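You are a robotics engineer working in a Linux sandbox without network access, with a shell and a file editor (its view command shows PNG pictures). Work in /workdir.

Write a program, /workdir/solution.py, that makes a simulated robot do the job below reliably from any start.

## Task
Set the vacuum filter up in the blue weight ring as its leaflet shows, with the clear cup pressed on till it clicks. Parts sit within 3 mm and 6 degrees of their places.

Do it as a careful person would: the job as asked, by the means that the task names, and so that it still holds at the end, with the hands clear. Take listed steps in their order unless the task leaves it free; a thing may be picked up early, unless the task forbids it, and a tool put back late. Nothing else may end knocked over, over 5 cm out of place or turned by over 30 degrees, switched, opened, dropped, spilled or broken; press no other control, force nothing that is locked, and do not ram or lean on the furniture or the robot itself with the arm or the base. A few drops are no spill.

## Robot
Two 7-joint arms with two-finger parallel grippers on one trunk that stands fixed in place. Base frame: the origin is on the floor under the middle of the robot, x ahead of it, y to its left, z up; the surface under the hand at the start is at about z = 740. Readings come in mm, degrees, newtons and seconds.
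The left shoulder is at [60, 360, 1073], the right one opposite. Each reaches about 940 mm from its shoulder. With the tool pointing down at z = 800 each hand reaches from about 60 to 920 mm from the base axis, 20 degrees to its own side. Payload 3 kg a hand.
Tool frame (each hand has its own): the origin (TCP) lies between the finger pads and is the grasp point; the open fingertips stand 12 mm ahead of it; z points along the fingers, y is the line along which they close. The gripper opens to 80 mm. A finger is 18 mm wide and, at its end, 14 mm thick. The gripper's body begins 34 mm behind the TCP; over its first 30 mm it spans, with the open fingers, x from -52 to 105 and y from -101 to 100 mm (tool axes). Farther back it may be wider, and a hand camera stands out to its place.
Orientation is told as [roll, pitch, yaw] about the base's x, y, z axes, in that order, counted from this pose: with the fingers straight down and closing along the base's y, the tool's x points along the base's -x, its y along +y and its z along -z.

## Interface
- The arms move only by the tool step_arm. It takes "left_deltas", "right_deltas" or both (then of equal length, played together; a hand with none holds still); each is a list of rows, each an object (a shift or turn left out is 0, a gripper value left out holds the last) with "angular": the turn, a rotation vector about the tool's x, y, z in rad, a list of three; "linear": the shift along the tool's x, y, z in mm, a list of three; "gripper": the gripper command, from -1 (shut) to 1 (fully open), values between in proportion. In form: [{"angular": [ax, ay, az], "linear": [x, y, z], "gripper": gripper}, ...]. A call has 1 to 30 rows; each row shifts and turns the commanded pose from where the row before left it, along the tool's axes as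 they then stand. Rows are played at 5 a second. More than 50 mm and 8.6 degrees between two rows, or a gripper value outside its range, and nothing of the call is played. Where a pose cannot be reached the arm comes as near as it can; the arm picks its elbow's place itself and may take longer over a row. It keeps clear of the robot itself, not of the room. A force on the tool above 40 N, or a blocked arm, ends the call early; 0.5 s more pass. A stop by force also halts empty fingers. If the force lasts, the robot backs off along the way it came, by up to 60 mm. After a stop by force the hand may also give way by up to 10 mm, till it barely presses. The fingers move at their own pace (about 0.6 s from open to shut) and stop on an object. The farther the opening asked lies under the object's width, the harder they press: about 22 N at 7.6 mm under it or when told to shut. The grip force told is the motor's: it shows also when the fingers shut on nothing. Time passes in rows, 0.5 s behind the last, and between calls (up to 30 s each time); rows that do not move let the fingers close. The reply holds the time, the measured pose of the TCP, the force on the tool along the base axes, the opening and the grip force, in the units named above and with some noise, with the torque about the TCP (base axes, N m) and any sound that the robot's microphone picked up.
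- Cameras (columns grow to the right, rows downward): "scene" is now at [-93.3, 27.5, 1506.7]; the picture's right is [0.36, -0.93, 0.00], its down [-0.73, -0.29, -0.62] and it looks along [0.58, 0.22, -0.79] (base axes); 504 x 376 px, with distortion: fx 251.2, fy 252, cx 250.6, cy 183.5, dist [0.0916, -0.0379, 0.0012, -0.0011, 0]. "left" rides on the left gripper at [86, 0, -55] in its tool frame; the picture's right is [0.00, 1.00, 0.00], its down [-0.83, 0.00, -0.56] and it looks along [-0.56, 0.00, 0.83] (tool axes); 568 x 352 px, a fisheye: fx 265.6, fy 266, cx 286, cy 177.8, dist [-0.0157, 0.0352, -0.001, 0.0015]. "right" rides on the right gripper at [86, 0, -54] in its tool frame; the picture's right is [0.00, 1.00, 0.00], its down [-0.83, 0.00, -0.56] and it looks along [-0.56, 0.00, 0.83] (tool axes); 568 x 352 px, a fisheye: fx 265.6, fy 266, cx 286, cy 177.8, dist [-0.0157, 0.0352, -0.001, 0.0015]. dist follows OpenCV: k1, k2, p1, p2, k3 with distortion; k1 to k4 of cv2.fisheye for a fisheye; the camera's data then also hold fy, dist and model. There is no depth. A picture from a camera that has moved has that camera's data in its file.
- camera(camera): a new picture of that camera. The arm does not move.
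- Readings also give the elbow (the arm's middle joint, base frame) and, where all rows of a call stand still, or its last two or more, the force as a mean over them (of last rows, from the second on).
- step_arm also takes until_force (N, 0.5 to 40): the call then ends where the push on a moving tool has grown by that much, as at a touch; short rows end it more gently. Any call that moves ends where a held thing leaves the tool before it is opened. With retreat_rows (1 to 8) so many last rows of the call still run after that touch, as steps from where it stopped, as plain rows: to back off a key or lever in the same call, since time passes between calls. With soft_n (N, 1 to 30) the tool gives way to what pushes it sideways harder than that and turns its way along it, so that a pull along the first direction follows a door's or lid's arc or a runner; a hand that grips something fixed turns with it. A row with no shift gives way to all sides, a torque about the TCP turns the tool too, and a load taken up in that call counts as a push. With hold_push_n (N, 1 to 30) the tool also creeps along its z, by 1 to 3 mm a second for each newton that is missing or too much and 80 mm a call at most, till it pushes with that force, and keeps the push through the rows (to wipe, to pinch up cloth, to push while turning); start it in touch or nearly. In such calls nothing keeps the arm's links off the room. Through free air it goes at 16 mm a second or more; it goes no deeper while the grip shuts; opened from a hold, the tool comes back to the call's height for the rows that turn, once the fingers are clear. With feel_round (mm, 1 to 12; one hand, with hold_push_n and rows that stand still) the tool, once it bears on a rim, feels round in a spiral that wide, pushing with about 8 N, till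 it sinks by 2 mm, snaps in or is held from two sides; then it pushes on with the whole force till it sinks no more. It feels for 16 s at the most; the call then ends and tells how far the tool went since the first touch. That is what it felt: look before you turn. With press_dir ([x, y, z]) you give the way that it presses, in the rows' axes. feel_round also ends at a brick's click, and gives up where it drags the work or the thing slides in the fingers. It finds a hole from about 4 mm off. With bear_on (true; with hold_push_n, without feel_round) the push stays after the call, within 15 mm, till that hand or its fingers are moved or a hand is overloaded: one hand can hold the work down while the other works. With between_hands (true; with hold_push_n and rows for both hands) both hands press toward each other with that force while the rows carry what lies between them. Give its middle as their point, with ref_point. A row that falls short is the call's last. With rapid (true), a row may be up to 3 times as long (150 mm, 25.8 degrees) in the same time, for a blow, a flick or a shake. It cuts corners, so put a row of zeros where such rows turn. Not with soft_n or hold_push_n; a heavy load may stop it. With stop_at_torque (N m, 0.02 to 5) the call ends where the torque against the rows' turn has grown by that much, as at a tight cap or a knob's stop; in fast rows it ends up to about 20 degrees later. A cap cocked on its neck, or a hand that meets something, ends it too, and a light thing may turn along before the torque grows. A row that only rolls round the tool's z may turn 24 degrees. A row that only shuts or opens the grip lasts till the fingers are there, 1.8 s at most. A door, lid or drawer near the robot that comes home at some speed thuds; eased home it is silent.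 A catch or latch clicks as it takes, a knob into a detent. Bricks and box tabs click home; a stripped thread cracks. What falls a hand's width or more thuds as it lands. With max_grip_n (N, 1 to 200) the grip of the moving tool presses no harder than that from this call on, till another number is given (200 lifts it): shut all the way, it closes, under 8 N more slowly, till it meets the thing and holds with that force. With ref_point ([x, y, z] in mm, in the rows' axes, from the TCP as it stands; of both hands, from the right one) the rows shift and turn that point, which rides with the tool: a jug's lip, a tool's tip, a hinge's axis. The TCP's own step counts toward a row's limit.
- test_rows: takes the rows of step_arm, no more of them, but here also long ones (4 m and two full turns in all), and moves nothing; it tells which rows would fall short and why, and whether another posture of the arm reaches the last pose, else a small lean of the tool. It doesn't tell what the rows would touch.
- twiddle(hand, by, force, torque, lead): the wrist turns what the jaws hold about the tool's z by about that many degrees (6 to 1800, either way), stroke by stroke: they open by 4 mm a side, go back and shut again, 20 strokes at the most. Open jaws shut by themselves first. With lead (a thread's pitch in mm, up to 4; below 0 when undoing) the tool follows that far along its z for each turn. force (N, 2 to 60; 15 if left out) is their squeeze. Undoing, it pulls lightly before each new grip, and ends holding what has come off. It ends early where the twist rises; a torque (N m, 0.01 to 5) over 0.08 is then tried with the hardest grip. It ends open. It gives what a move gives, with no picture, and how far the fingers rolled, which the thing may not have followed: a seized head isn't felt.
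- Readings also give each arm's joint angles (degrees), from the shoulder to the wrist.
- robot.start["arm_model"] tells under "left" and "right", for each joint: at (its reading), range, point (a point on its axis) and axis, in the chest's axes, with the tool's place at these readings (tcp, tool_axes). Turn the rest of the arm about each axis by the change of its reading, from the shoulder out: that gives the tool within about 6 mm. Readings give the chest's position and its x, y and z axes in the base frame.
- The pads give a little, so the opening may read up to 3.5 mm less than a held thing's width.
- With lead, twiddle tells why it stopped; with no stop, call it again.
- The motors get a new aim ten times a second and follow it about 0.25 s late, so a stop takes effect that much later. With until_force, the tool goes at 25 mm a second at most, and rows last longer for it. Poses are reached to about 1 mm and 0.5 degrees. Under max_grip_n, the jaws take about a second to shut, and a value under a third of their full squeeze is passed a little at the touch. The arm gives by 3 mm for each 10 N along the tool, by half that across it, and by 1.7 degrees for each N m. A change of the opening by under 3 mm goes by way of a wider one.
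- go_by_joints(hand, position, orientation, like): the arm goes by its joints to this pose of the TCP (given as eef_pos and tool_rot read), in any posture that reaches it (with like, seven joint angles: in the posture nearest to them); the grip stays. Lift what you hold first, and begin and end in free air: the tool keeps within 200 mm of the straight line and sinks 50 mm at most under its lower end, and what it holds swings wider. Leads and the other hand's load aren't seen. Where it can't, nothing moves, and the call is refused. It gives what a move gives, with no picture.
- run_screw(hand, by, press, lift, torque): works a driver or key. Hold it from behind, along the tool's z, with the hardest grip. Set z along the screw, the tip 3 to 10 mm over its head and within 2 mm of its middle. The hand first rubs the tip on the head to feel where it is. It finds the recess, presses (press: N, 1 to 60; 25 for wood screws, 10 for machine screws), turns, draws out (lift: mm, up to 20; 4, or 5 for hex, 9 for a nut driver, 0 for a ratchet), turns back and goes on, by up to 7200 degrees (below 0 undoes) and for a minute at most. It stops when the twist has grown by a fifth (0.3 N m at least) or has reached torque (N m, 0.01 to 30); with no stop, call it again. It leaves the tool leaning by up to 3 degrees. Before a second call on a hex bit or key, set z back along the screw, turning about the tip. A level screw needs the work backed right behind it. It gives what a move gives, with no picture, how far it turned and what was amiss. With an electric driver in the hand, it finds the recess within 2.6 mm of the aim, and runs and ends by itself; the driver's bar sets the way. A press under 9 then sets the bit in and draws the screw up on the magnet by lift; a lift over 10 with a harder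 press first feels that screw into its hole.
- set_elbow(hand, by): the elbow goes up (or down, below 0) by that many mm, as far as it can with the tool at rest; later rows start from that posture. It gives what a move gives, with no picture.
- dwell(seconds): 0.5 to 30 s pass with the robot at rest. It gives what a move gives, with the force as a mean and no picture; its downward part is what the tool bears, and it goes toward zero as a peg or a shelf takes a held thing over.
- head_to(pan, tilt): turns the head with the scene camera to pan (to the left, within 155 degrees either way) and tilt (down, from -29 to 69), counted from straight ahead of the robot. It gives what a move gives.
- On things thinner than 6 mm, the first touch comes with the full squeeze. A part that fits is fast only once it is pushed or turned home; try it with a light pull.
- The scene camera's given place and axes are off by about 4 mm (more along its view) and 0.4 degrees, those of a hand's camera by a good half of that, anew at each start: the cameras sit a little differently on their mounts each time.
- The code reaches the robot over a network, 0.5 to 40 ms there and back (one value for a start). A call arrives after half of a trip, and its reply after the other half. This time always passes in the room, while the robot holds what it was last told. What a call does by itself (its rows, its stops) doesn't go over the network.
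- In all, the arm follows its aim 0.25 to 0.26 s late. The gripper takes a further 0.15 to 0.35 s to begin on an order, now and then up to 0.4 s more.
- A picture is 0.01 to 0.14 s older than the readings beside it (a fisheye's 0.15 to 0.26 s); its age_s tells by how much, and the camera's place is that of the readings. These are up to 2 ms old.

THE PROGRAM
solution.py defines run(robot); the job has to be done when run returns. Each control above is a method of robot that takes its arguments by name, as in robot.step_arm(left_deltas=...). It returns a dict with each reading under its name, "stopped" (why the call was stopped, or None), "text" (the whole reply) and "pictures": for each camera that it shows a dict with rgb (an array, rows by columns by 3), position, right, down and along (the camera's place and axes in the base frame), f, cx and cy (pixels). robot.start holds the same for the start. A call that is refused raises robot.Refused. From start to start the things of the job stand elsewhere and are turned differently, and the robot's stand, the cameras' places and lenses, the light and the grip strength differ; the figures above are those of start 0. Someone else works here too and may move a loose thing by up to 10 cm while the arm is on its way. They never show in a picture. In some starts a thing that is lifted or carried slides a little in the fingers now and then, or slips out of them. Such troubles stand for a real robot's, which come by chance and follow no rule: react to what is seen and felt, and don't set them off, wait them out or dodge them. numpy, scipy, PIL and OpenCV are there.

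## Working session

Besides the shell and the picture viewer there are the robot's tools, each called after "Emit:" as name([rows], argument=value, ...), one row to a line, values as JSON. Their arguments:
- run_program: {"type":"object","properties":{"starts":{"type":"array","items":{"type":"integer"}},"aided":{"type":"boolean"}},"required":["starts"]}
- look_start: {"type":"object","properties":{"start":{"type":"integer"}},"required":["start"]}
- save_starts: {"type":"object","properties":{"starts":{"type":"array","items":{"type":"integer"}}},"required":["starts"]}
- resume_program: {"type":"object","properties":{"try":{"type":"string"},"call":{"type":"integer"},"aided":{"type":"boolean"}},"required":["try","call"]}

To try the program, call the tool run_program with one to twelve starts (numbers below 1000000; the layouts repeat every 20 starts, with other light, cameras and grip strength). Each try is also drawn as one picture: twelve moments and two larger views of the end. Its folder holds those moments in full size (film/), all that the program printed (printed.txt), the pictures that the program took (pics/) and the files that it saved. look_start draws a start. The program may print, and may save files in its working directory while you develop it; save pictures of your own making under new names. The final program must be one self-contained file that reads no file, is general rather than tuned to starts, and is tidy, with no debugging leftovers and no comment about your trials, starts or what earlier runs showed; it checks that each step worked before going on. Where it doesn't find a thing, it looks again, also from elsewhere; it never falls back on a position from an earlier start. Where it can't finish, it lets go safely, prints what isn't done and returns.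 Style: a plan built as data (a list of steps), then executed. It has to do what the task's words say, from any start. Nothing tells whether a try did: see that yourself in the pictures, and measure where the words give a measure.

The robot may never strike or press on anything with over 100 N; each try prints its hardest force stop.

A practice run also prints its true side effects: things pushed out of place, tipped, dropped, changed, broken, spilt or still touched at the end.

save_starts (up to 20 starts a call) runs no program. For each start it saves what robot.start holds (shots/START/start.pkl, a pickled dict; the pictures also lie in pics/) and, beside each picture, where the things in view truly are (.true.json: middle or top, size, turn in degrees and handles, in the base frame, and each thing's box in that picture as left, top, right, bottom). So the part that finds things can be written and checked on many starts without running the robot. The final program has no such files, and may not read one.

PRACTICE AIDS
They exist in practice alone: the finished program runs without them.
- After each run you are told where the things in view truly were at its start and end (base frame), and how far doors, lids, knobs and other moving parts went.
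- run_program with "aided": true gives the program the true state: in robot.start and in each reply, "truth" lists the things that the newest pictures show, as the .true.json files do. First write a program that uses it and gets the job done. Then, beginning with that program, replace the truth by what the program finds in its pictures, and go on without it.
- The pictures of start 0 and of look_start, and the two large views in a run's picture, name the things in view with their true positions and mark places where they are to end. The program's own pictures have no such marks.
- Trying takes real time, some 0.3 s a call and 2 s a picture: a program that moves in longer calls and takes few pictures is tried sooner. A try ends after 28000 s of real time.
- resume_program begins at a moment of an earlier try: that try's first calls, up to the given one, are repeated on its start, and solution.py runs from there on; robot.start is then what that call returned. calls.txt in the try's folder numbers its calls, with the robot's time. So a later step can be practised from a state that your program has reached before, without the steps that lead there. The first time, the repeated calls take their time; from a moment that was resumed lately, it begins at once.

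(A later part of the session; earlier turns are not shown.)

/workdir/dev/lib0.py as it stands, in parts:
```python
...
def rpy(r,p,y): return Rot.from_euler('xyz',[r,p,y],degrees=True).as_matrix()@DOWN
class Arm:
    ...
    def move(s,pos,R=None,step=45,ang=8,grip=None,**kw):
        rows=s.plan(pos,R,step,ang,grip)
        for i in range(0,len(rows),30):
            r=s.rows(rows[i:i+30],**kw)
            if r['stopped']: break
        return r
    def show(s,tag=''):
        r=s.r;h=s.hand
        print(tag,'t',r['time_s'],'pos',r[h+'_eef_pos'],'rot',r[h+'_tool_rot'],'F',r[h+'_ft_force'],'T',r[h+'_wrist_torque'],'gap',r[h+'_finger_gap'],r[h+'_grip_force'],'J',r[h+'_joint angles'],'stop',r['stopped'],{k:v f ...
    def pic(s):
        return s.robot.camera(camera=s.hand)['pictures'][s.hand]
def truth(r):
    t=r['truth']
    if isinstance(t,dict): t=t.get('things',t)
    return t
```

```bash
cd /workdir; ls runs/003_start0 runs/003_start0/*; cat runs/003_start0/calls.txt; head -c 1500 runs/003_start0/printed.txt
```

```text
runs/003_start0/calls.txt
runs/003_start0/film.png
runs/003_start0/printed.txt
runs/003_start0/solution.py

runs/003_start0:
calls.txt
film
film.png
pics
printed.txt
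solution.py

runs/003_start0/film:
00_0s.png
01_0s.png
02_7s.png
03_7s.png
04_7s.png
05_13s.png
06_13s.png
07_15s.png
08_15s.png
09_15s.png
10_15s.png
11_15s.png

runs/003_start0/pics:
000_left.json
000_left.png
000_right.json
000_right.png
000_scene.json
000_scene.png
003_right.json
003_right.png
005_right.json
005_right.png
007_right.json
007_right.png
010_right.json
010_right.png
012_right.json
012_right.png
014_right.json
014_right.png
016_right.json
016_right.png
019_right.json
019_right.png
021_scene.json
021_scene.png
1 1.2 s step_arm
2 2.9 s step_arm
3 3.0 s camera
4 3.9 s step_arm
5 4.0 s camera
6 5.0 s step_arm
7 5.0 s camera
8 6.5 s step_arm
9 6.5 s camera
10 7.9 s step_arm
11 7.9 s camera
12 9.4 s step_arm
13 9.5 s camera
14 11.1 s step_arm
15 11.1 s camera
16 12.8 s step_arm
17 12.8 s camera
18 14.6 s step_arm
19 14.7 s camera
dict_keys(['stopped', 'text', 'time_s', 'left_eef_pos', 'left_tool_rot', 'left_ft_force', 'left_wrist_torque', 'left_finger_gap', 'left_grip_force', 'left_joint angles', 'left_elbow', 'right_eef_pos', 'right_tool_rot', 'right_ft_force', 'right_wrist_torque', 'right_finger_gap', 'right_grip_force', 'right_joint angles', 'right_elbow', 'chest position', 'chest axes', 'head pan, tilt', 'truth', 'pictures', 'arm_model'])
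[{'name': 'flask weight ring', 'centre': [508.0, 156.0, 753.0], 'size': [120.0, 120.0, 26.0], 'yaw': -25.0, 'tilt': 0, 'foot_top_z': [740.0, 766.0]}, {'name': 'side-arm flask', 'centre': [679.0, 49.0, 792.0], 'size': [71.0, 66.0, 104.0], 'yaw': -92.0, 'tilt': 0, 'foot_top_z': [740.0, 844.0]}, {'name': 'rubber bung', 'centre': [430.0, 353.0, 751.0], 'size': [36.0, 36.0, 23.0], 'yaw': -78.0, 'tilt': 0, 'foot_top_z': [740.0, 763.0]}, {'name': 'funnel base', 'centre': [625.0, -52.0, 776.0], 'size': [59.0, 59.0, 60.0], 'yaw': -91.0, 'tilt': 0, 'foot_top_z': [746.0, 806.0]}, {'name': 'sieve plate', 'centre': [547.0, -50.0, 792.0], 'size': [44.0, 44.0, 4.0], 'yaw': -91.0, 'tilt': 0, 'foot_top_z': [790.0, 794.0]}, {'name': 'filter disc', 'centre': [472.0, -48.0, 793.0], 'size': [44.0, 44.0, 6.0], 'yaw': -91.0, 'tilt': 0, 'foot_top_z': [790.0, 796.0]}, {'name': 'funnel lid', 'centre': [366.0, 199.0, 753.0], 'size': [54.0, 54.0, 27.0], 'yaw': 107.0, 'tilt': 0, 'foot_top_z': [740.0, 767.0]}, {'name': 'funnel cup', 'centre': [653.0, 155.0, 774.0], 'size': [60.0, 60.0, 68.0],
```

View /workdir/runs/003_start0/film.png

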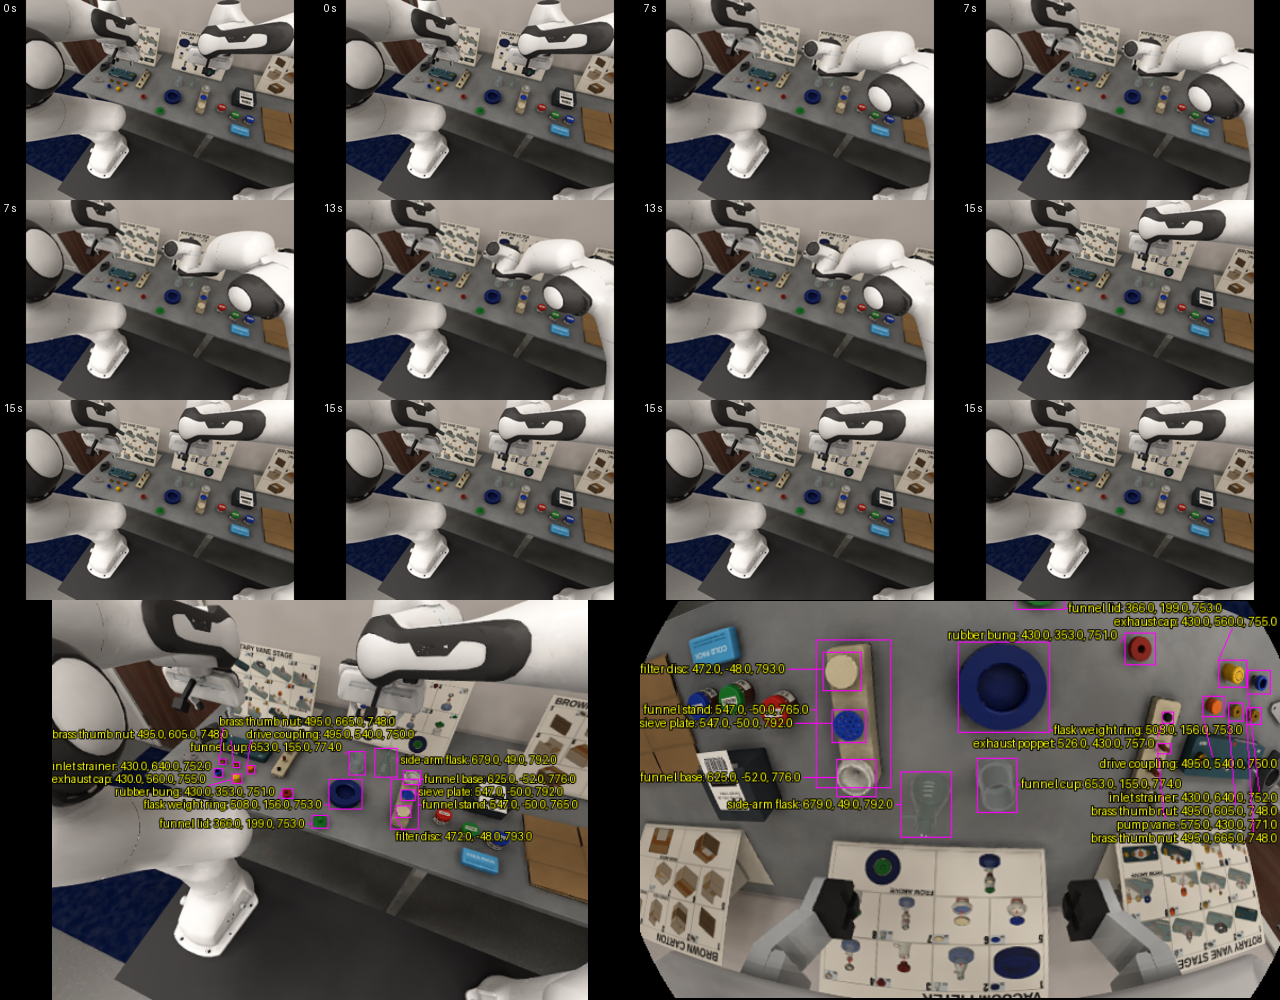

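```bash
cd /workdir; cat > dev/mon.py <<'E'
import sys,cv2,numpy as np
# mon.py out cols scale rot files...
out,cols,sc,rot=sys.argv[1],int(sys.argv[2]),float(sys.argv[3]),int(sys.argv[4])
ims=[]
for f in sys.argv[5:]:
    im=cv2.imread(f)
    if rot: im=im[::-1,::-1]
    im=cv2.resize(im,None,fx=sc,fy=sc,interpolation=cv2.INTER_CUBIC)
    cv2.putText(im,f.split('/')[-1][:-4],(5,15),0,0.5,(0,255,255),1)
    ims.append(im)
h=max(i.shape[0] for i in ims);w=max(i.shape[1] for i in ims)
rows=(len(ims)+cols-1)//cols
o=np.zeros((rows*h,cols*w,3),np.uint8)
for k,i in enumerate(ims): o[k//cols*h:k//cols*h+i.shape[0],k%cols*w:k%cols*w+i.shape[1]]=i
cv2.imwrite(out,o)
E
python3 dev/mon.py out/a.png 2 1.4 1 $(ls runs/003_start0/pics/*right.png | tail -8)
```

```text
(no output)
```

View /workdir/out/a.png

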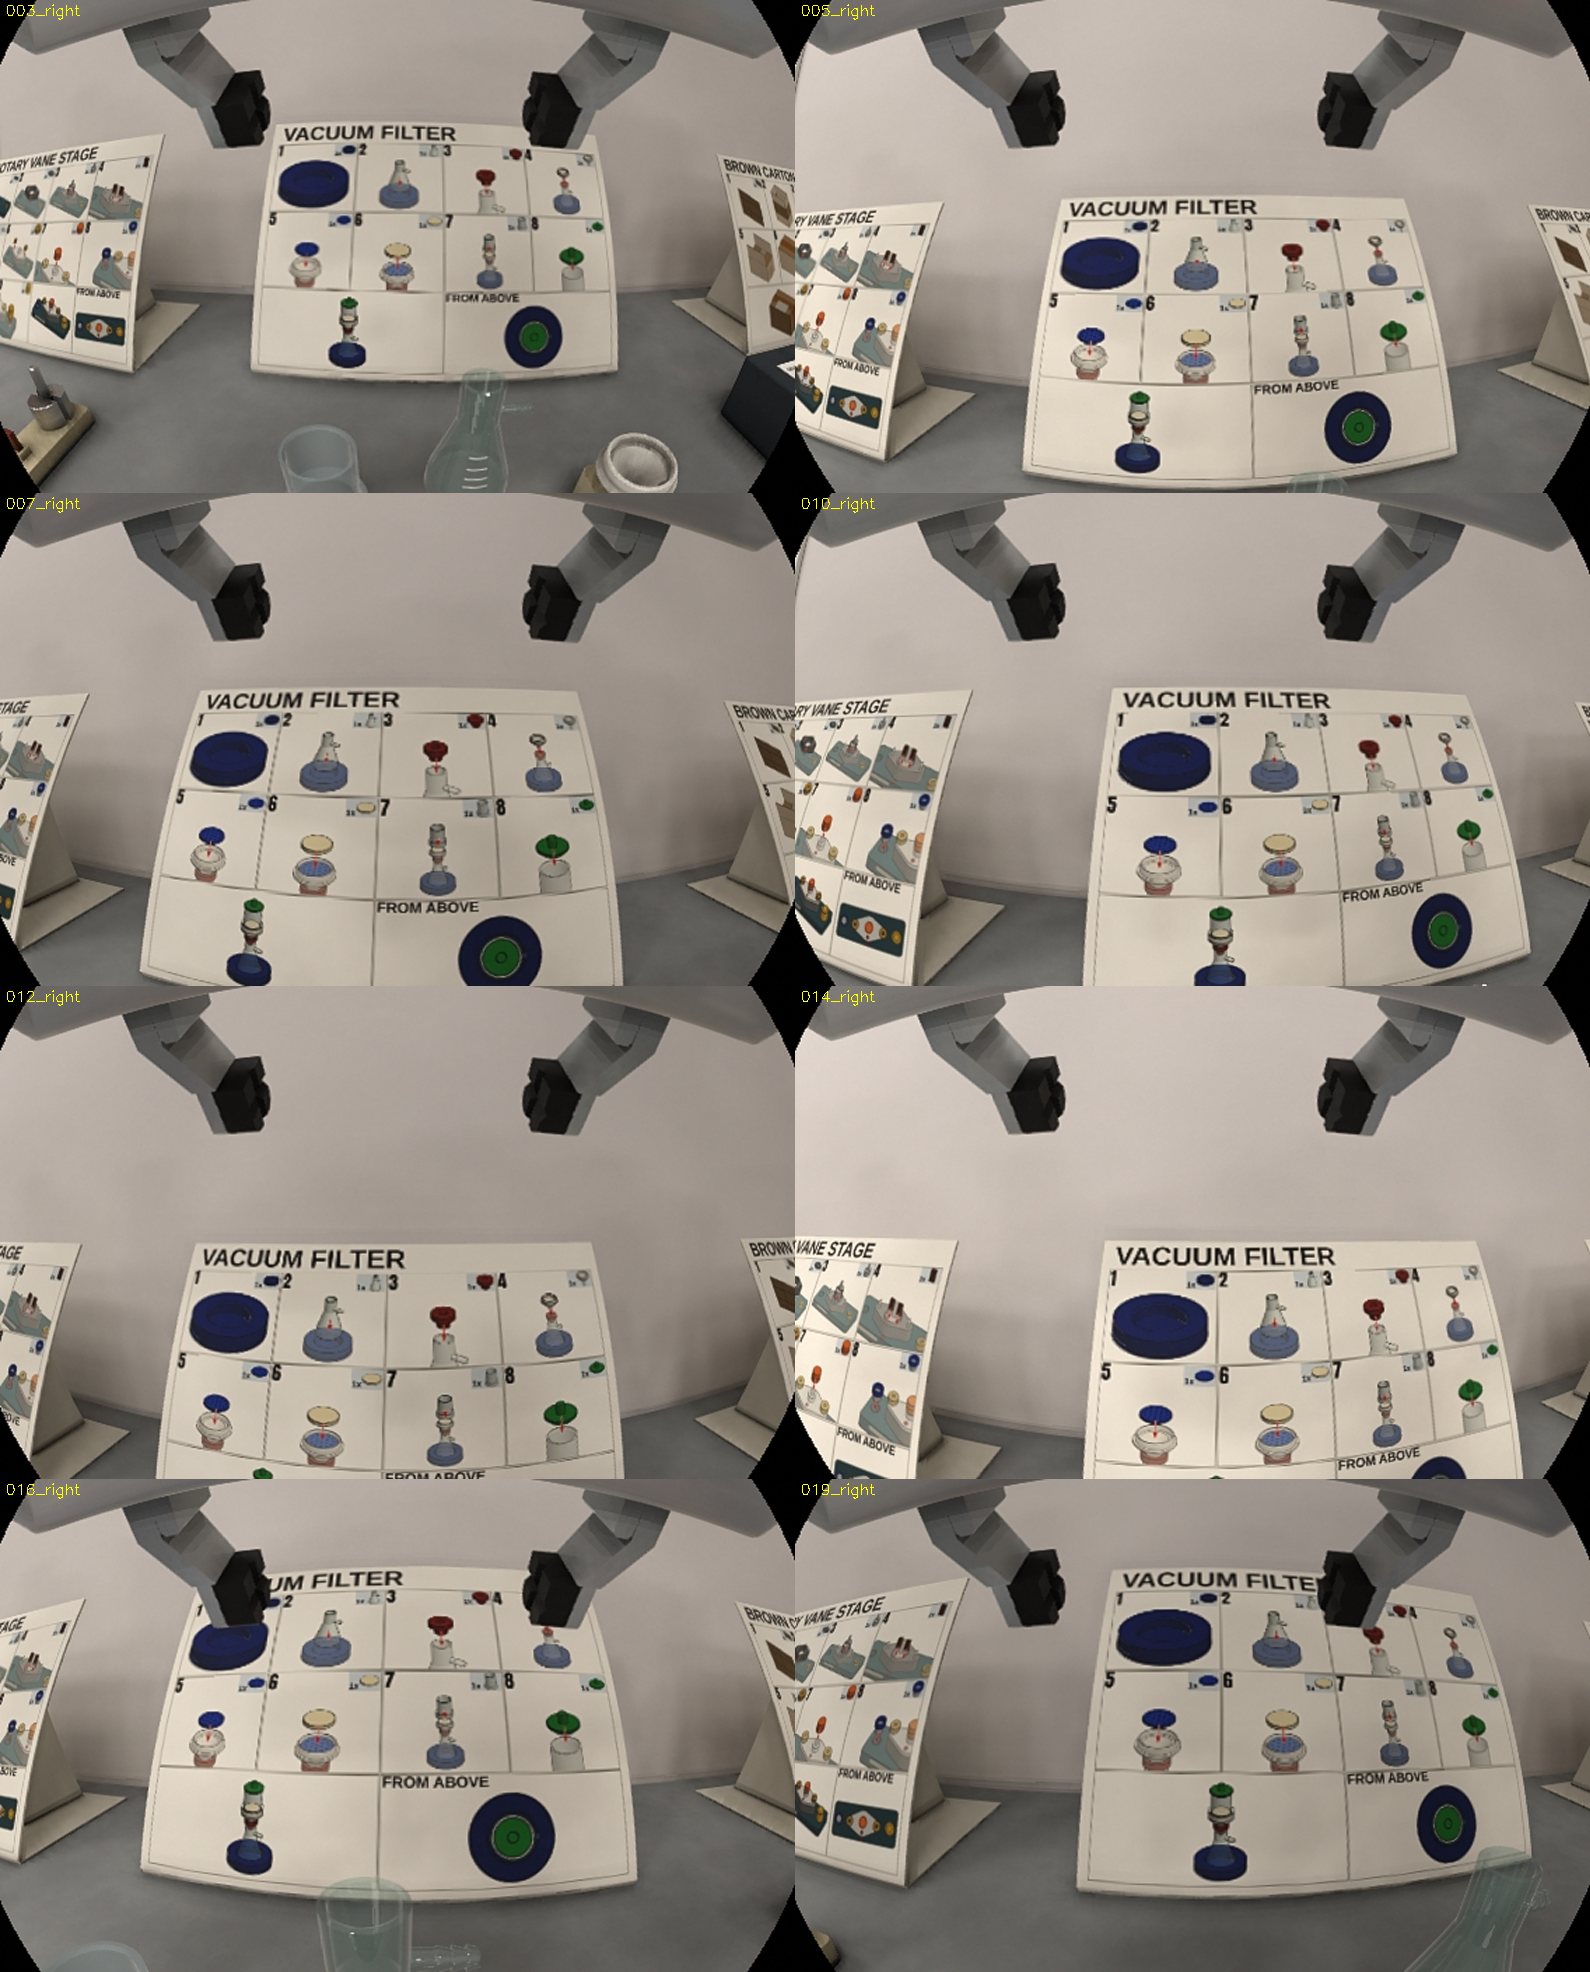

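```bash
cd /workdir; cat > dev/e2.py <<'E'
CAM=np.array([86,0,-54.]); AL=np.array([-0.561,0,0.828])
def look(A,target,dist,pitch,yaw=0,off=0):
    R=rpy(0,pitch,yaw)
    a=np.radians(off)
    d=AL*np.cos(a)-np.array([-0.828,0,-0.561])*np.sin(a)
    p=np.array(target)-R@(CAM+d*dist)
    A.move(p,R); A.show(str(target)); return A.pic()
def run(robot):
    st={'r':robot.start}
    L=Arm(robot,'left',st); R=Arm(robot,'right',st)
    L.move([400,560,1080])
    R.move([600,110,1040],rpy(0,-35,0))
    look(R,[879,118,873],250,-35)
    print([t for t in truth(st['r']) if 'leaf' in t['name']])
    for y in [0,80,160,240]:
        look(R,[900,y,940],160,-35)
    for y in [240,160,80,0]:
        look(R,[879,y,880],165,-35,off=8)
    R.move([500,100,1100],rpy(0,0,0))
    for t,d in [([508,156,760],170),([679,49,800],200),([653,155,780],160),([625,-52,795],130),([547,-50,792],125),([472,-48,793],125),([366,199,753],130)]:
        look(R,t,d+60,25,off=10)
        look(R,t,d,25,off=10)
        look(R,t,d,0,off=10)
        look(R,t,d+20,-20,off=15)
        R.move(R.pos+[0,0,100])
    R.move([500,-200,1100],rpy(0,0,0))
    t=[430,353,751]
    look(L,t,130,25,off=10)
    look(L,t,130,0,off=10)
    look(L,t,140,-20,off=15)
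    L.move([400,400,1050],rpy(0,0,0))
E
cat dev/lib0.py dev/e2.py > solution.py; grep -h -o '{"name": "vacuum filter leaflet[^}]*}' shots/*/pics/*.true.json | sort -u | head -20
```

```text
{"name": "vacuum filter leaflet", "centre": [725.0, 22.0, 873.0], "size": [420.0, 193.0, 265.0], "yaw": -87.0, "tilt": 0, "foot_top_z": [740.0, 1005.0], "box": [17, 154, 332, 365]}
{"name": "vacuum filter leaflet", "centre": [725.0, 22.0, 873.0], "size": [420.0, 193.0, 265.0], "yaw": -87.0, "tilt": 0, "foot_top_z": [740.0, 1005.0], "box": [209, 81, 303, 151]}
{"name": "vacuum filter leaflet", "centre": [725.0, 22.0, 873.0], "size": [420.0, 193.0, 265.0], "yaw": -87.0, "tilt": 0, "foot_top_z": [740.0, 1005.0], "box": [281, 131, 569, 366]}
{"name": "vacuum filter leaflet", "centre": [758.0, -45.0, 873.0], "size": [420.0, 193.0, 265.0], "yaw": -89.0, "tilt": 0, "foot_top_z": [740.0, 1005.0], "box": [206, 61, 321, 145]}
{"name": "vacuum filter leaflet", "centre": [758.0, -45.0, 873.0], "size": [420.0, 193.0, 265.0], "yaw": -89.0, "tilt": 0, "foot_top_z": [740.0, 1005.0], "box": [24, 110, 322, 335]}
{"name": "vacuum filter leaflet", "centre": [758.0, -45.0, 873.0], "size": [420.0, 193.0, 265.0], "yaw": -89.0, "tilt": 0, "foot_top_z": [740.0, 1005.0], "box": [309, 200, 551, 362]}
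{"name": "vacuum filter leaflet", "centre": [767.0, 7.0, 873.0], "size": [420.0, 193.0, 265.0], "yaw": -95.0, "tilt": 0, "foot_top_z": [740.0, 1005.0], "box": [-18, 105, 225, 323]}
{"name": "vacuum filter leaflet", "centre": [767.0, 7.0, 873.0], "size": [420.0, 193.0, 265.0], "yaw": -95.0, "tilt": 0, "foot_top_z": [740.0, 1005.0], "box": [189, 112, 510, 334]}
{"name": "vacuum filter leaflet", "centre": [767.0, 7.0, 873.0], "size": [420.0, 193.0, 265.0], "yaw": -95.0, "tilt": 0, "foot_top_z": [740.0, 1005.0], "box": [206, 66, 313, 151]}
{"name": "vacuum filter leaflet", "centre": [787.0, 100.0, 873.0], "size": [420.0, 193.0, 265.0], "yaw": -93.0, "tilt": 0, "foot_top_z": [740.0, 1005.0], "box": [215, 64, 325, 150]}
{"name": "vacuum filter leaflet", "centre": [787.0, 100.0, 873.0], "size": [420.0, 193.0, 265.0], "yaw": -93.0, "tilt": 0, "foot_top_z": [740.0, 1005.0], "box": [30, 130, 372, 359]}
{"name": "vacuum filter leaflet", "centre": [787.0, 100.0, 873.0], "size": [420.0, 193.0, 265.0], "yaw": -93.0, "tilt": 0, "foot_top_z": [740.0, 1005.0], "box": [334, 157, 599, 392]}
{"name": "vacuum filter leaflet", "centre": [792.0, 6.0, 873.0], "size": [420.0, 193.0, 265.0], "yaw": -88.0, "tilt": 0, "foot_top_z": [740.0, 1005.0], "box": [-27, 189, 191, 389]}
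{"name": "vacuum filter leaflet", "centre": [792.0, 6.0, 873.0], "size": [420.0, 193.0, 265.0], "yaw": -88.0, "tilt": 0, "foot_top_z": [740.0, 1005.0], "box": [209, 52, 318, 136]}
{"name": "vacuum filter leaflet", "centre": [792.0, 6.0, 873.0], "size": [420.0, 193.0, 265.0], "yaw": -88.0, "tilt": 0, "foot_top_z": [740.0, 1005.0], "box": [249, 119, 584, 382]}
{"name": "vacuum filter leaflet", "centre": [829.0, 18.0, 873.0], "size": [420.0, 193.0, 265.0], "yaw": -88.0, "tilt": 0, "foot_top_z": [740.0, 1005.0], "box": [195, 82, 279, 150]}
{"name": "vacuum filter leaflet", "centre": [829.0, 18.0, 873.0], "size": [420.0, 193.0, 265.0], "yaw": -88.0, "tilt": 0, "foot_top_z": [740.0, 1005.0], "box": [272, 149, 526, 342]}
{"name": "vacuum filter leaflet", "centre": [829.0, 18.0, 873.0], "size": [420.0, 193.0, 265.0], "yaw": -88.0, "tilt": 0, "foot_top_z": [740.0, 1005.0], "box": [46, 189, 324, 366]}
```

Emit:
run_program(starts=[0], aided=true)

```text
start 0: the program ran to its end; ended at 78 s after 92 calls; force stops 0; side effects: none; picture: runs/004_start0/film.png
truly, at the start (base frame, mm): flask weight ring middle [508.0, 156.0, 753.0], turned -25.0 degrees; side-arm flask middle [679.0, 49.0, 792.0], turned -92.0 degrees; rubber bung middle [430.0, 353.0, 751.0], turned -78.0 degrees; funnel base middle [625.0, -52.0, 776.0], turned -91.0 degrees; sieve plate middle [547.0, -50.0, 792.0], turned -91.0 degrees; filter disc middle [472.0, -48.0, 793.0], turned -91.0 degrees; funnel lid middle [366.0, 199.0, 753.0], turned 107.0 degrees; funnel cup middle [653.0, 155.0, 774.0], turned 59.0 degrees; exhaust poppet middle [526.0, 430.0, 757.0], turned -90.0 degrees; funnel stand middle [547.0, -50.0, 765.0], turned -91.0 degrees; exhaust cap middle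 [430.0, 560.0, 755.0], turned -90.0 degrees; pump vane middle [575.0, 430.0, 771.0], turned -90.0 degrees; drive coupling middle [495.0, 540.0, 750.0], turned -90.0 degrees; pump vane middle [622.0, 430.0, 771.0], turned -90.0 degrees; rotor stand middle [600.0, 430.0, 753.0], turned -90.0 degrees; brass thumb nut middle [495.0, 605.0, 748.0], turned -90.0 degrees
truly, at the end (base frame, mm): flask weight ring middle [508.0, 156.0, 753.0], turned -25.0 degrees; side-arm flask middle [679.0, 49.0, 792.0], turned -92.0 degrees; rubber bung middle [430.0, 353.0, 751.0], turned -78.0 degrees; funnel base middle [625.0, -52.0, 776.0], turned -91.0 degrees; sieve plate middle [547.0, -50.0, 792.0], turned -91.0 degrees; filter disc middle [472.0, -48.0, 793.0], turned -91.0 degrees; funnel lid middle [366.0, 199.0, 753.0], turned 107.0 degrees; funnel cup middle [653.0, 155.0, 774.0], turned 59.0 degrees; exhaust poppet middle [526.0, 430.0, 757.0], turned -90.0 degrees; shipping label middle [615.0, -300.0, 815.0], turned -90.0 degrees; pump vane middle [575.0, 430.0, 771.0], turned -90.0 degrees; exhaust cap middle [430.0, 560.0, 755.0], turned -90.0 degrees; tails jar middle [520.0, -175.0, 761.0], turned -90.0 degrees; main jar middle [490.0, -255.0, 761.0], turned -90.0 degrees; drive coupling middle [495.0, 540.0, 750.0], turned -90.0 degrees; pump vane middle [622.0, 430.0, 771.0], turned -90.0 degrees
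0.4, -0.6] T [0.02, -0.03, -0.02] gap 80.1 0.1 J [28.5, 44.3, -2.6, 86.5, 13.3, 72.5, 19.8] stop None {}
[547, -50, 792] t 50.5 pos [582.2, -50.9, 850.9] rot [-0.1, -0.3, 0.0] F [-0.4, -0.9, 0.0] T [0.02, 0.0, 0.01] gap 80.1 0.1 J [39.5, 28.1, -9.0, 115.0, 6.6, 37.1, 26.3] stop None {}
[547, -50, 792] t 51.9 pos [554.6, -50.2, 883.9] rot [0.0, -20.0, -0.3] F [-0.4, -0.1, 0.9] T [0.0, 0.03, 0.03] gap 80.1 0.0 J [56.8, 19.8, -24.2, 131.4, -13.8, 14.3, 48.2] stop None {}
[472, -48, 793] t 55.0 pos [529.7, -48.1, 891.4] rot [0.1, 25.0, -0.1] F [-0.1, 0.4, -0.9] T [-0.03, 0.03, 0.0] gap 80.1 0.1 J [44.8, 28.9, -16.8, 104.7, 20.9, 71.4, 17.7] stop None {}
[472, -48, 793] t 56.0 pos [529.0, -48.8, 833.3] rot [-0.1, 25.2, 0.4] F [0.3, -0.5, -0.6] T [0.01, -0.03, 0.0] gap 80.1 0.0 J [43.6, 34.7, -15.0, 104.8, 22.4, 66.1, 15.5] stop None {}
[472, -48, 793] t 57.4 pos [506.7, -48.0, 853.2] rot [0.1, -0.1, -0.4] F [0.5, 0.3, -0.3] T [-0.03, 0.01, 0.01] gap 80.1 0.1 J [55.6, 21.0, -20.0, 128.3, 13.2, 32.4, 26.1] stop None {}
[472, -48, 793] t 58.6 pos [480.1, -47.8, 883.4] rot [-0.3, -20.3, 0.1] F [0.2, -0.3, -0.3] T [0.04, 0.0, 0.01] gap 80.1 0.0 J [79.4, 14.5, -41.7, 142.6, -17.6, 11.5, 56.7] stop None {}
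[366, 199, 753] t 61.8 pos [422.2, 199.9, 858.5] rot [0.0, 25.1, 0.4] F [-0.1, -0.3, 0.3] T [0.03, -0.01, 0.05] gap 80.1 0.2 J [68.4, 47.0, -22.0, 81.7, 36.3, 75.2, 33.9] stop None {}
[366, 199, 753] t 62.8 pos [425.5, 199.4, 799.0] rot [0.2, 25.1, -0.1] F [-0.6, 0.0, 0.7] T [0.02, -0.01, 0.03] gap 80.1 0.1 J [66.6, 52.7, -19.7, 80.3, 37.7, 70.6, 32.4] stop None {}
[366, 199, 753] t 64.4 pos [398.4, 198.3, 817.9] rot [0.2, 0.0, -0.1] F [0.5, 0.1, 0.2] T [0.01, 0.01, 0.01] gap 80.1 0.1 J [86.1, 43.0, -29.9, 101.9, 30.0, 43.1, 40.6] stop None {}
[366, 199, 753] t 65.7 pos [370.4, 199.8, 846.5] rot [-0.3, -20.1, 0.4] F [-0.3, -0.9, 0.2] T [0.03, 0.02, -0.01] gap 80.1 0.1 J [106.2, 42.1, -43.6, 113.2, 17.8, 28.5, 56.9] stop None {}
[430, 353, 751] t 72.6 pos [487.0, 353.3, 793.8] rot [0.2, 25.0, 0.2] F [0.4, 0.0, 0.5] T [-0.05, -0.01, -0.04] gap 80.0 0.1 J [-6.2, 23.1, 6.7, 132.2, -3.3, 50.0, 3.4] stop None {}
[430, 353, 751] t 74.0 pos [463.1, 354.0, 817.1] rot [-0.1, -0.1, 0.1] F [0.7, 0.0, 0.2] T [-0.01, 0.01, -0.01] gap 80.0 0.1 J [-6.8, 9.3, 6.7, 155.1, -3.7, 15.5, 3.5] stop None {}
[430, 353, 751] t 75.2 pos [440.4, 353.0, 837.2] rot [-0.1, -19.9, -0.1] F [0.2, 0.5, -0.3] T [0.0, 0.01, -0.02] gap 80.0 0.1 J [10.2, 6.2, -10.0, 169.5, -4.2, -15.5, 4.5] stop None {}
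```

```bash
cd /workdir; F=($(ls runs/004_start0/pics/*right.png | tail -n +2)); echo ${#F[@]}; python3 dev/mon.py out/a.png 2 1.6 1 ${F[@]:1:4};python3 dev/mon.py out/a2.png 2 1.6 1 ${F[@]:5:4}; python3 dev/mon.py out/b.png 2 1.4 1 ${F[@]:9:8};  python3 dev/mon.py out/c.png 2 1.4 1 ${F[@]:17:8}; python3 dev/mon.py out/d.png 2 1.4 1 ${F[@]:25:8};python3 dev/mon.py out/e.png 2 1.4 1 ${F[@]:33:8} $(ls runs/004_start0/pics/*left.png | tail -3); cat runs/004_start0/printed.txt | cut -c1-220
```

```text
37
[879, 118, 873] t 4.2 pos [747.7, 117.0, 967.6] rot [0.0, -35.3, 0.2] F [-0.2, 0.2, 0.1] T [0.03, 0.02, -0.04] gap 80.1 0.0 J [37.4, 47.8, -0.8, 71.0, -34.3, 36.7, 60.2] stop None {}
[{'name': 'vacuum filter leaflet', 'centre': [905.0, 52.0, 873.0], 'size': [420.0, 193.0, 265.0], 'yaw': -92.0, 'tilt': 0, 'foot_top_z': [740.0, 1005.0]}]
[900, 0, 940] t 5.7 pos [850.6, 0.0, 1002.5] rot [0.1, -35.0, -0.1] F [0.7, -0.7, -0.8] T [0.0, -0.04, 0.0] gap 80.1 0.0 J [24.3, 52.3, 3.0, 59.5, -27.1, 38.9, 42.4] stop None {}
[900, 80, 940] t 6.9 pos [850.5, 62.5, 1001.8] rot [0.1, -35.0, -0.2] F [0.0, -0.1, 0.1] T [0.0, -0.01, -0.01] gap 80.1 0.1 J [30.0, 69.6, 2.6, 28.7, -24.3, 52.9, 40.1] stop None {}
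[900, 160, 940] t 8.2 pos [849.4, 64.6, 1001.4] rot [0.2, -35.1, -0.2] F [1.0, -0.3, -1.0] T [0.01, 0.02, 0.0] gap 80.1 0.1 J [30.3, 71.8, 2.5, 24.7, -23.9, 54.4, 39.6] stop None {}
[900, 240, 940] t 9.3 pos [849.0, 65.7, 1001.3] rot [0.2, -35.2, -0.2] F [-0.3, 0.1, -0.8] T [0.0, -0.01, 0.0] gap 80.1 0.0 J [32.3, 69.0, -4.3, 29.9, -17.4, 51.7, 39.2] stop None {}
[879, 240, 880] t 10.1 pos [848.8, 66.3, 1001.8] rot [0.2, -35.1, -0.2] F [0.8, 0.1, -0.7] T [0.0, 0.0, 0.0] gap 80.1 0.1 J [32.2, 71.3, -4.1, 25.7, -17.2, 53.7, 38.6] stop None {}
[879, 160, 880] t 10.9 pos [846.6, 68.9, 1000.2] rot [0.2, -35.1, -0.2] F [0.5, 0.7, 0.5] T [0.01, 0.03, 0.04] gap 80.1 0.0 J [32.7, 73.5, -5.6, 22.0, -15.4, 55.2, 38.1] stop None {}
[879, 80, 880] t 12.1 pos [836.1, 79.7, 964.4] rot [0.0, -35.2, 0.3] F [0.0, 0.2, 0.9] T [0.04, 0.0, 0.01] gap 80.1 0.0 J [34.3, 65.9, -5.8, 40.9, -18.7, 44.7, 43.1] stop None {}
[879, 0, 880] t 13.2 pos [836.2, 0.2, 965.4] rot [0.3, -34.9, 0.0] F [0.2, -0.3, -0.3] T [0.02, -0.02, 0.01] gap 80.1 0.0 J [30.1, 51.3, -6.1, 67.2, -20.0, 31.7, 41.8] stop None {}
[508, 156, 760] t 18.1 pos [568.0, 155.7, 904.4] rot [0.1, 24.9, -0.1] F [-0.1, 0.8, -0.5] T [-0.01, -0.03, 0.02] gap 80.1 0.1 J [35.9, 59.5, 10.2, 49.5, 7.8, 90.0, 41.4] stop None {}
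[508, 156, 760] t 19.2 pos [565.6, 156.2, 845.1] rot [0.0, 25.2, -0.1] F [0.1, 0.0, -0.6] T [0.02, 0.0, -0.02] gap 80.1 0.0 J [36.1, 63.5, 10.0, 50.8, 7.7, 85.0, 40.2] stop None {}
[508, 156, 760] t 21.4 pos [525.1, 155.4, 860.6] rot [0.1, 0.0, 0.0] F [0.5, -0.2, -0.1] T [0.0, 0.02, 0.0] gap 80.1 0.0 J [45.0, 39.8, 3.5, 92.3, -2.9, 47.9, 49.6] stop None {}
[508, 156, 760] t 22.8 pos [487.1, 156.6, 887.5] rot [0.0, -20.0, 0.1] F [-0.4, 0.5, 0.2] T [-0.01, 0.03, -0.03] gap 80.1 0.1 J [60.6, 30.2, -9.1, 108.8, -22.4, 31.1, 71.3] stop None {}
[679, 49, 800] t 26.4 pos [675.1, 75.2, 976.9] rot [-0.2, 13.8, 0.1] F [-0.1, 0.7, -0.5] T [-0.01, 0.01, 0.04] gap 80.1 0.1 J [33.0, 64.2, 0.5, 29.3, 7.0, 98.2, 33.5] stop None {}
[679, 49, 800] t 27.9 pos [675.2, 74.5, 975.8] rot [-0.3, 14.0, 0.0] F [0.8, -0.4, 0.5] T [-0.03, 0.02, 0.01] gap 80.1 0.1 J [32.7, 64.8, 1.2, 28.3, 6.3, 98.8, 33.6] stop None {}
[679, 49, 800] t 29.4 pos [684.6, 48.4, 928.4] rot [0.0, 0.0, 0.1] F [0.5, 0.0, -0.4] T [0.02, -0.03, -0.01] gap 80.1 0.1 J [31.5, 44.4, 2.4, 73.4, -1.8, 62.2, 34.0] stop None {}
[679, 49, 800] t 30.6 pos [638.8, 48.4, 949.8] rot [0.4, -20.2, -0.2] F [0.7, 0.1, 0.2] T [0.01, -0.03, 0.01] gap 80.1 0.0 J [41.6, 28.4, -5.6, 102.4, -16.4, 33.9, 49.6] stop None {}
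[653, 155, 780] t 33.5 pos [681.4, 111.4, 971.0] rot [-0.1, 6.1, 0.1] F [0.3, 0.1, 0.3] T [-0.03, -0.02, -0.06] gap 80.1 0.1 J [35.4, 63.9, 2.6, 31.5, 1.2, 89.6, 36.5] stop None {}
[653, 155, 780] t 34.5 pos [680.7, 112.1, 968.5] rot [0.2, 6.7, 0.1] F [-0.4, 0.6, 1.4] T [0.0, -0.01, 0.0] gap 80.1 0.1 J [35.5, 66.5, 2.5, 27.1, 1.9, 91.7, 36.4] stop None {}
[653, 155, 780] t 35.7 pos [674.0, 154.1, 872.1] rot [-0.3, -0.1, 0.0] F [-0.2, -0.4, 0.0] T [0.0, 0.03, -0.01] gap 80.1 0.2 J [39.6, 66.8, 1.0, 41.5, -1.3, 71.8, 40.4] stop None {}
[653, 155, 780] t 37.1 pos [638.2, 154.7, 897.0] rot [0.3, -19.9, -0.4] F [-1.1, 0.4, 0.3] T [0.0, -0.02, -0.02] gap 80.1 0.1 J [49.7, 45.2, -8.1, 82.0, -12.7, 39.3, 53.9] stop None {}
[625, -52, 795] t 40.8 pos [683.5, -52.1, 899.6] rot [0.3, 24.7, -0.1] F [0.7, -0.4, 0.2] T [-0.01, -0.01, -0.01] gap 80.1 0.2 J [22.6, 54.6, 1.4, 57.3, 8.7, 90.7, 22.1] stop None {}
[625, -52, 795] t 41.8 pos [682.9, -51.2, 841.1] rot [-0.3, 24.8, 0.2] F [0.8, 0.6, 0.7] T [0.01, 0.01, -0.03] gap 80.1 0.1 J [22.9, 59.4, 1.4, 57.4, 8.2, 86.3, 21.4] stop None {}
[625, -52, 795] t 43.2 pos [658.3, -53.3, 858.6] rot [0.1, 0.0, -0.1] F [-0.2, 1.3, -0.6] T [0.02, -0.01, 0.01] gap 80.1 0.0 J [29.6, 36.5, -2.8, 98.4, 2.4, 45.1, 25.8] stop None {}
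[625, -52, 795] t 44.4 pos [629.6, -51.7, 890.4] rot [0.1, -19.8, -0.3] F [-0.2, -0.1, -0.1] T [0.02, -0.03, 0.05] gap 80.1 0.1 J [42.2, 26.0, -13.7, 118.3, -12.1, 19.6, 41.8] stop None {}
[547, -50, 792] t 48.1 pos [604.5, -50.1, 892.7] rot [0.0, 25.0, 0.4] F [-0.6, 0.3, 1.2] T [-0.01, 0.02, 0.02] gap 80.1 0.1 J [28.9, 38.7, -3.1, 86.3, 12.8, 78.1, 20.4] stop None {}
[547, -50, 792] t 49.1 pos [605.4, -50.6, 830.6] rot [0.0, 25.1, -0.1] F [-0.5, 0.4, -0.6] T [0.02, -0.03, -0.02] gap 80.1 0.1 J [28.5, 44.3, -2.6, 86.5, 13.3, 72.5, 19.8] stop None {}
[547, -50, 792] t 50.5 pos [582.2, -50.9, 850.9] rot [-0.1, -0.3, 0.0] F [-0.4, -0.9, 0.0] T [0.02, 0.0, 0.01] gap 80.1 0.1 J [39.5, 28.1, -9.0, 115.0, 6.6, 37.1, 26.3] stop None {}
[547, -50, 792] t 51.9 pos [554.6, -50.2, 883.9] rot [0.0, -20.0, -0.3] F [-0.4, -0.1, 0.9] T [0.0, 0.03, 0.03] gap 80.1 0.0 J [56.8, 19.8, -24.2, 131.4, -13.8, 14.3, 48.2] stop None {}
[472, -48, 793] t 55.0 pos [529.7, -48.1, 891.4] rot [0.1, 25.0, -0.1] F [-0.1, 0.4, -0.9] T [-0.03, 0.03, 0.0] gap 80.1 0.1 J [44.8, 28.9, -16.8, 104.7, 20.9, 71.4, 17.7] stop None {}
[472, -48, 793] t 56.0 pos [529.0, -48.8, 833.3] rot [-0.1, 25.2, 0.4] F [0.3, -0.5, -0.6] T [0.01, -0.03, 0.0] gap 80.1 0.0 J [43.6, 34.7, -15.0, 104.8, 22.4, 66.1, 15.5] stop None {}
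[472, -48, 793] t 57.4 pos [506.7, -48.0, 853.2] rot [0.1, -0.1, -0.4] F [0.5, 0.3, -0.3] T [-0.03, 0.01, 0.01] gap 80.1 0.1 J [55.6, 21.0, -20.0, 128.3, 13.2, 32.4, 26.1] stop None {}
[472, -48, 793] t 58.6 pos [480.1, -47.8, 883.4] rot [-0.3, -20.3, 0.1] F [0.2, -0.3, -0.3] T [0.04, 0.0, 0.01] gap 80.1 0.0 J [79.4, 14.5, -41.7, 142.6, -17.6, 11.5, 56.7] stop None {}
[366, 199, 753] t 61.8 pos [422.2, 199.9, 858.5] rot [0.0, 25.1, 0.4] F [-0.1, -0.3, 0.3] T [0.03, -0.01, 0.05] gap 80.1 0.2 J [68.4, 47.0, -22.0, 81.7, 36.3, 75.2, 33.9] stop None {}
[366, 199, 753] t 62.8 pos [425.5, 199.4, 799.0] rot [0.2, 25.1, -0.1] F [-0.6, 0.0, 0.7] T [0.02, -0.01, 0.03] gap 80.1 0.1 J [66.6, 52.7, -19.7, 80.3, 37.7, 70.6, 32.4] stop None {}
[366, 199, 753] t 64.4 pos [398.4, 198.3, 817.9] rot [0.2, 0.0, -0.1] F [0.5, 0.1, 0.2] T [0.01, 0.01, 0.01] gap 80.1 0.1 J [86.1, 43.0, -29.9, 101.9, 30.0, 43.1, 40.6] stop None {}
[366, 199, 753] t 65.7 pos [370.4, 199.8, 846.5] rot [-0.3, -20.1, 0.4] F [-0.3, -0.9, 0.2] T [0.03, 0.02, -0.01] gap 80.1 0.1 J [106.2, 42.1, -43.6, 113.2, 17.8, 28.5, 56.9] stop None {}
[430, 353, 751] t 72.6 pos [487.0, 353.3, 793.8] rot [0.2, 25.0, 0.2] F [0.4, 0.0, 0.5] T [-0.05, -0.01, -0.04] gap 80.0 0.1 J [-6.2, 23.1, 6.7, 132.2, -3.3, 50.0, 3.4] stop None {}
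[430, 353, 751] t 74.0 pos [463.1, 354.0, 817.1] rot [-0.1, -0.1, 0.1] F [0.7, 0.0, 0.2] T [-0.01, 0.01, -0.01] gap 80.0 0.1 J [-6.8, 9.3, 6.7, 155.1, -3.7, 15.5, 3.5] stop None {}
[430, 353, 751] t 75.2 pos [440.4, 353.0, 837.2] rot [-0.1, -19.9, -0.1] F [0.2, 0.5, -0.3] T [0.0, 0.01, -0.02] gap 80.0 0.1 J [10.2, 6.2, -10.0, 169.5, -4.2, -15.5, 4.5] stop None {}
```

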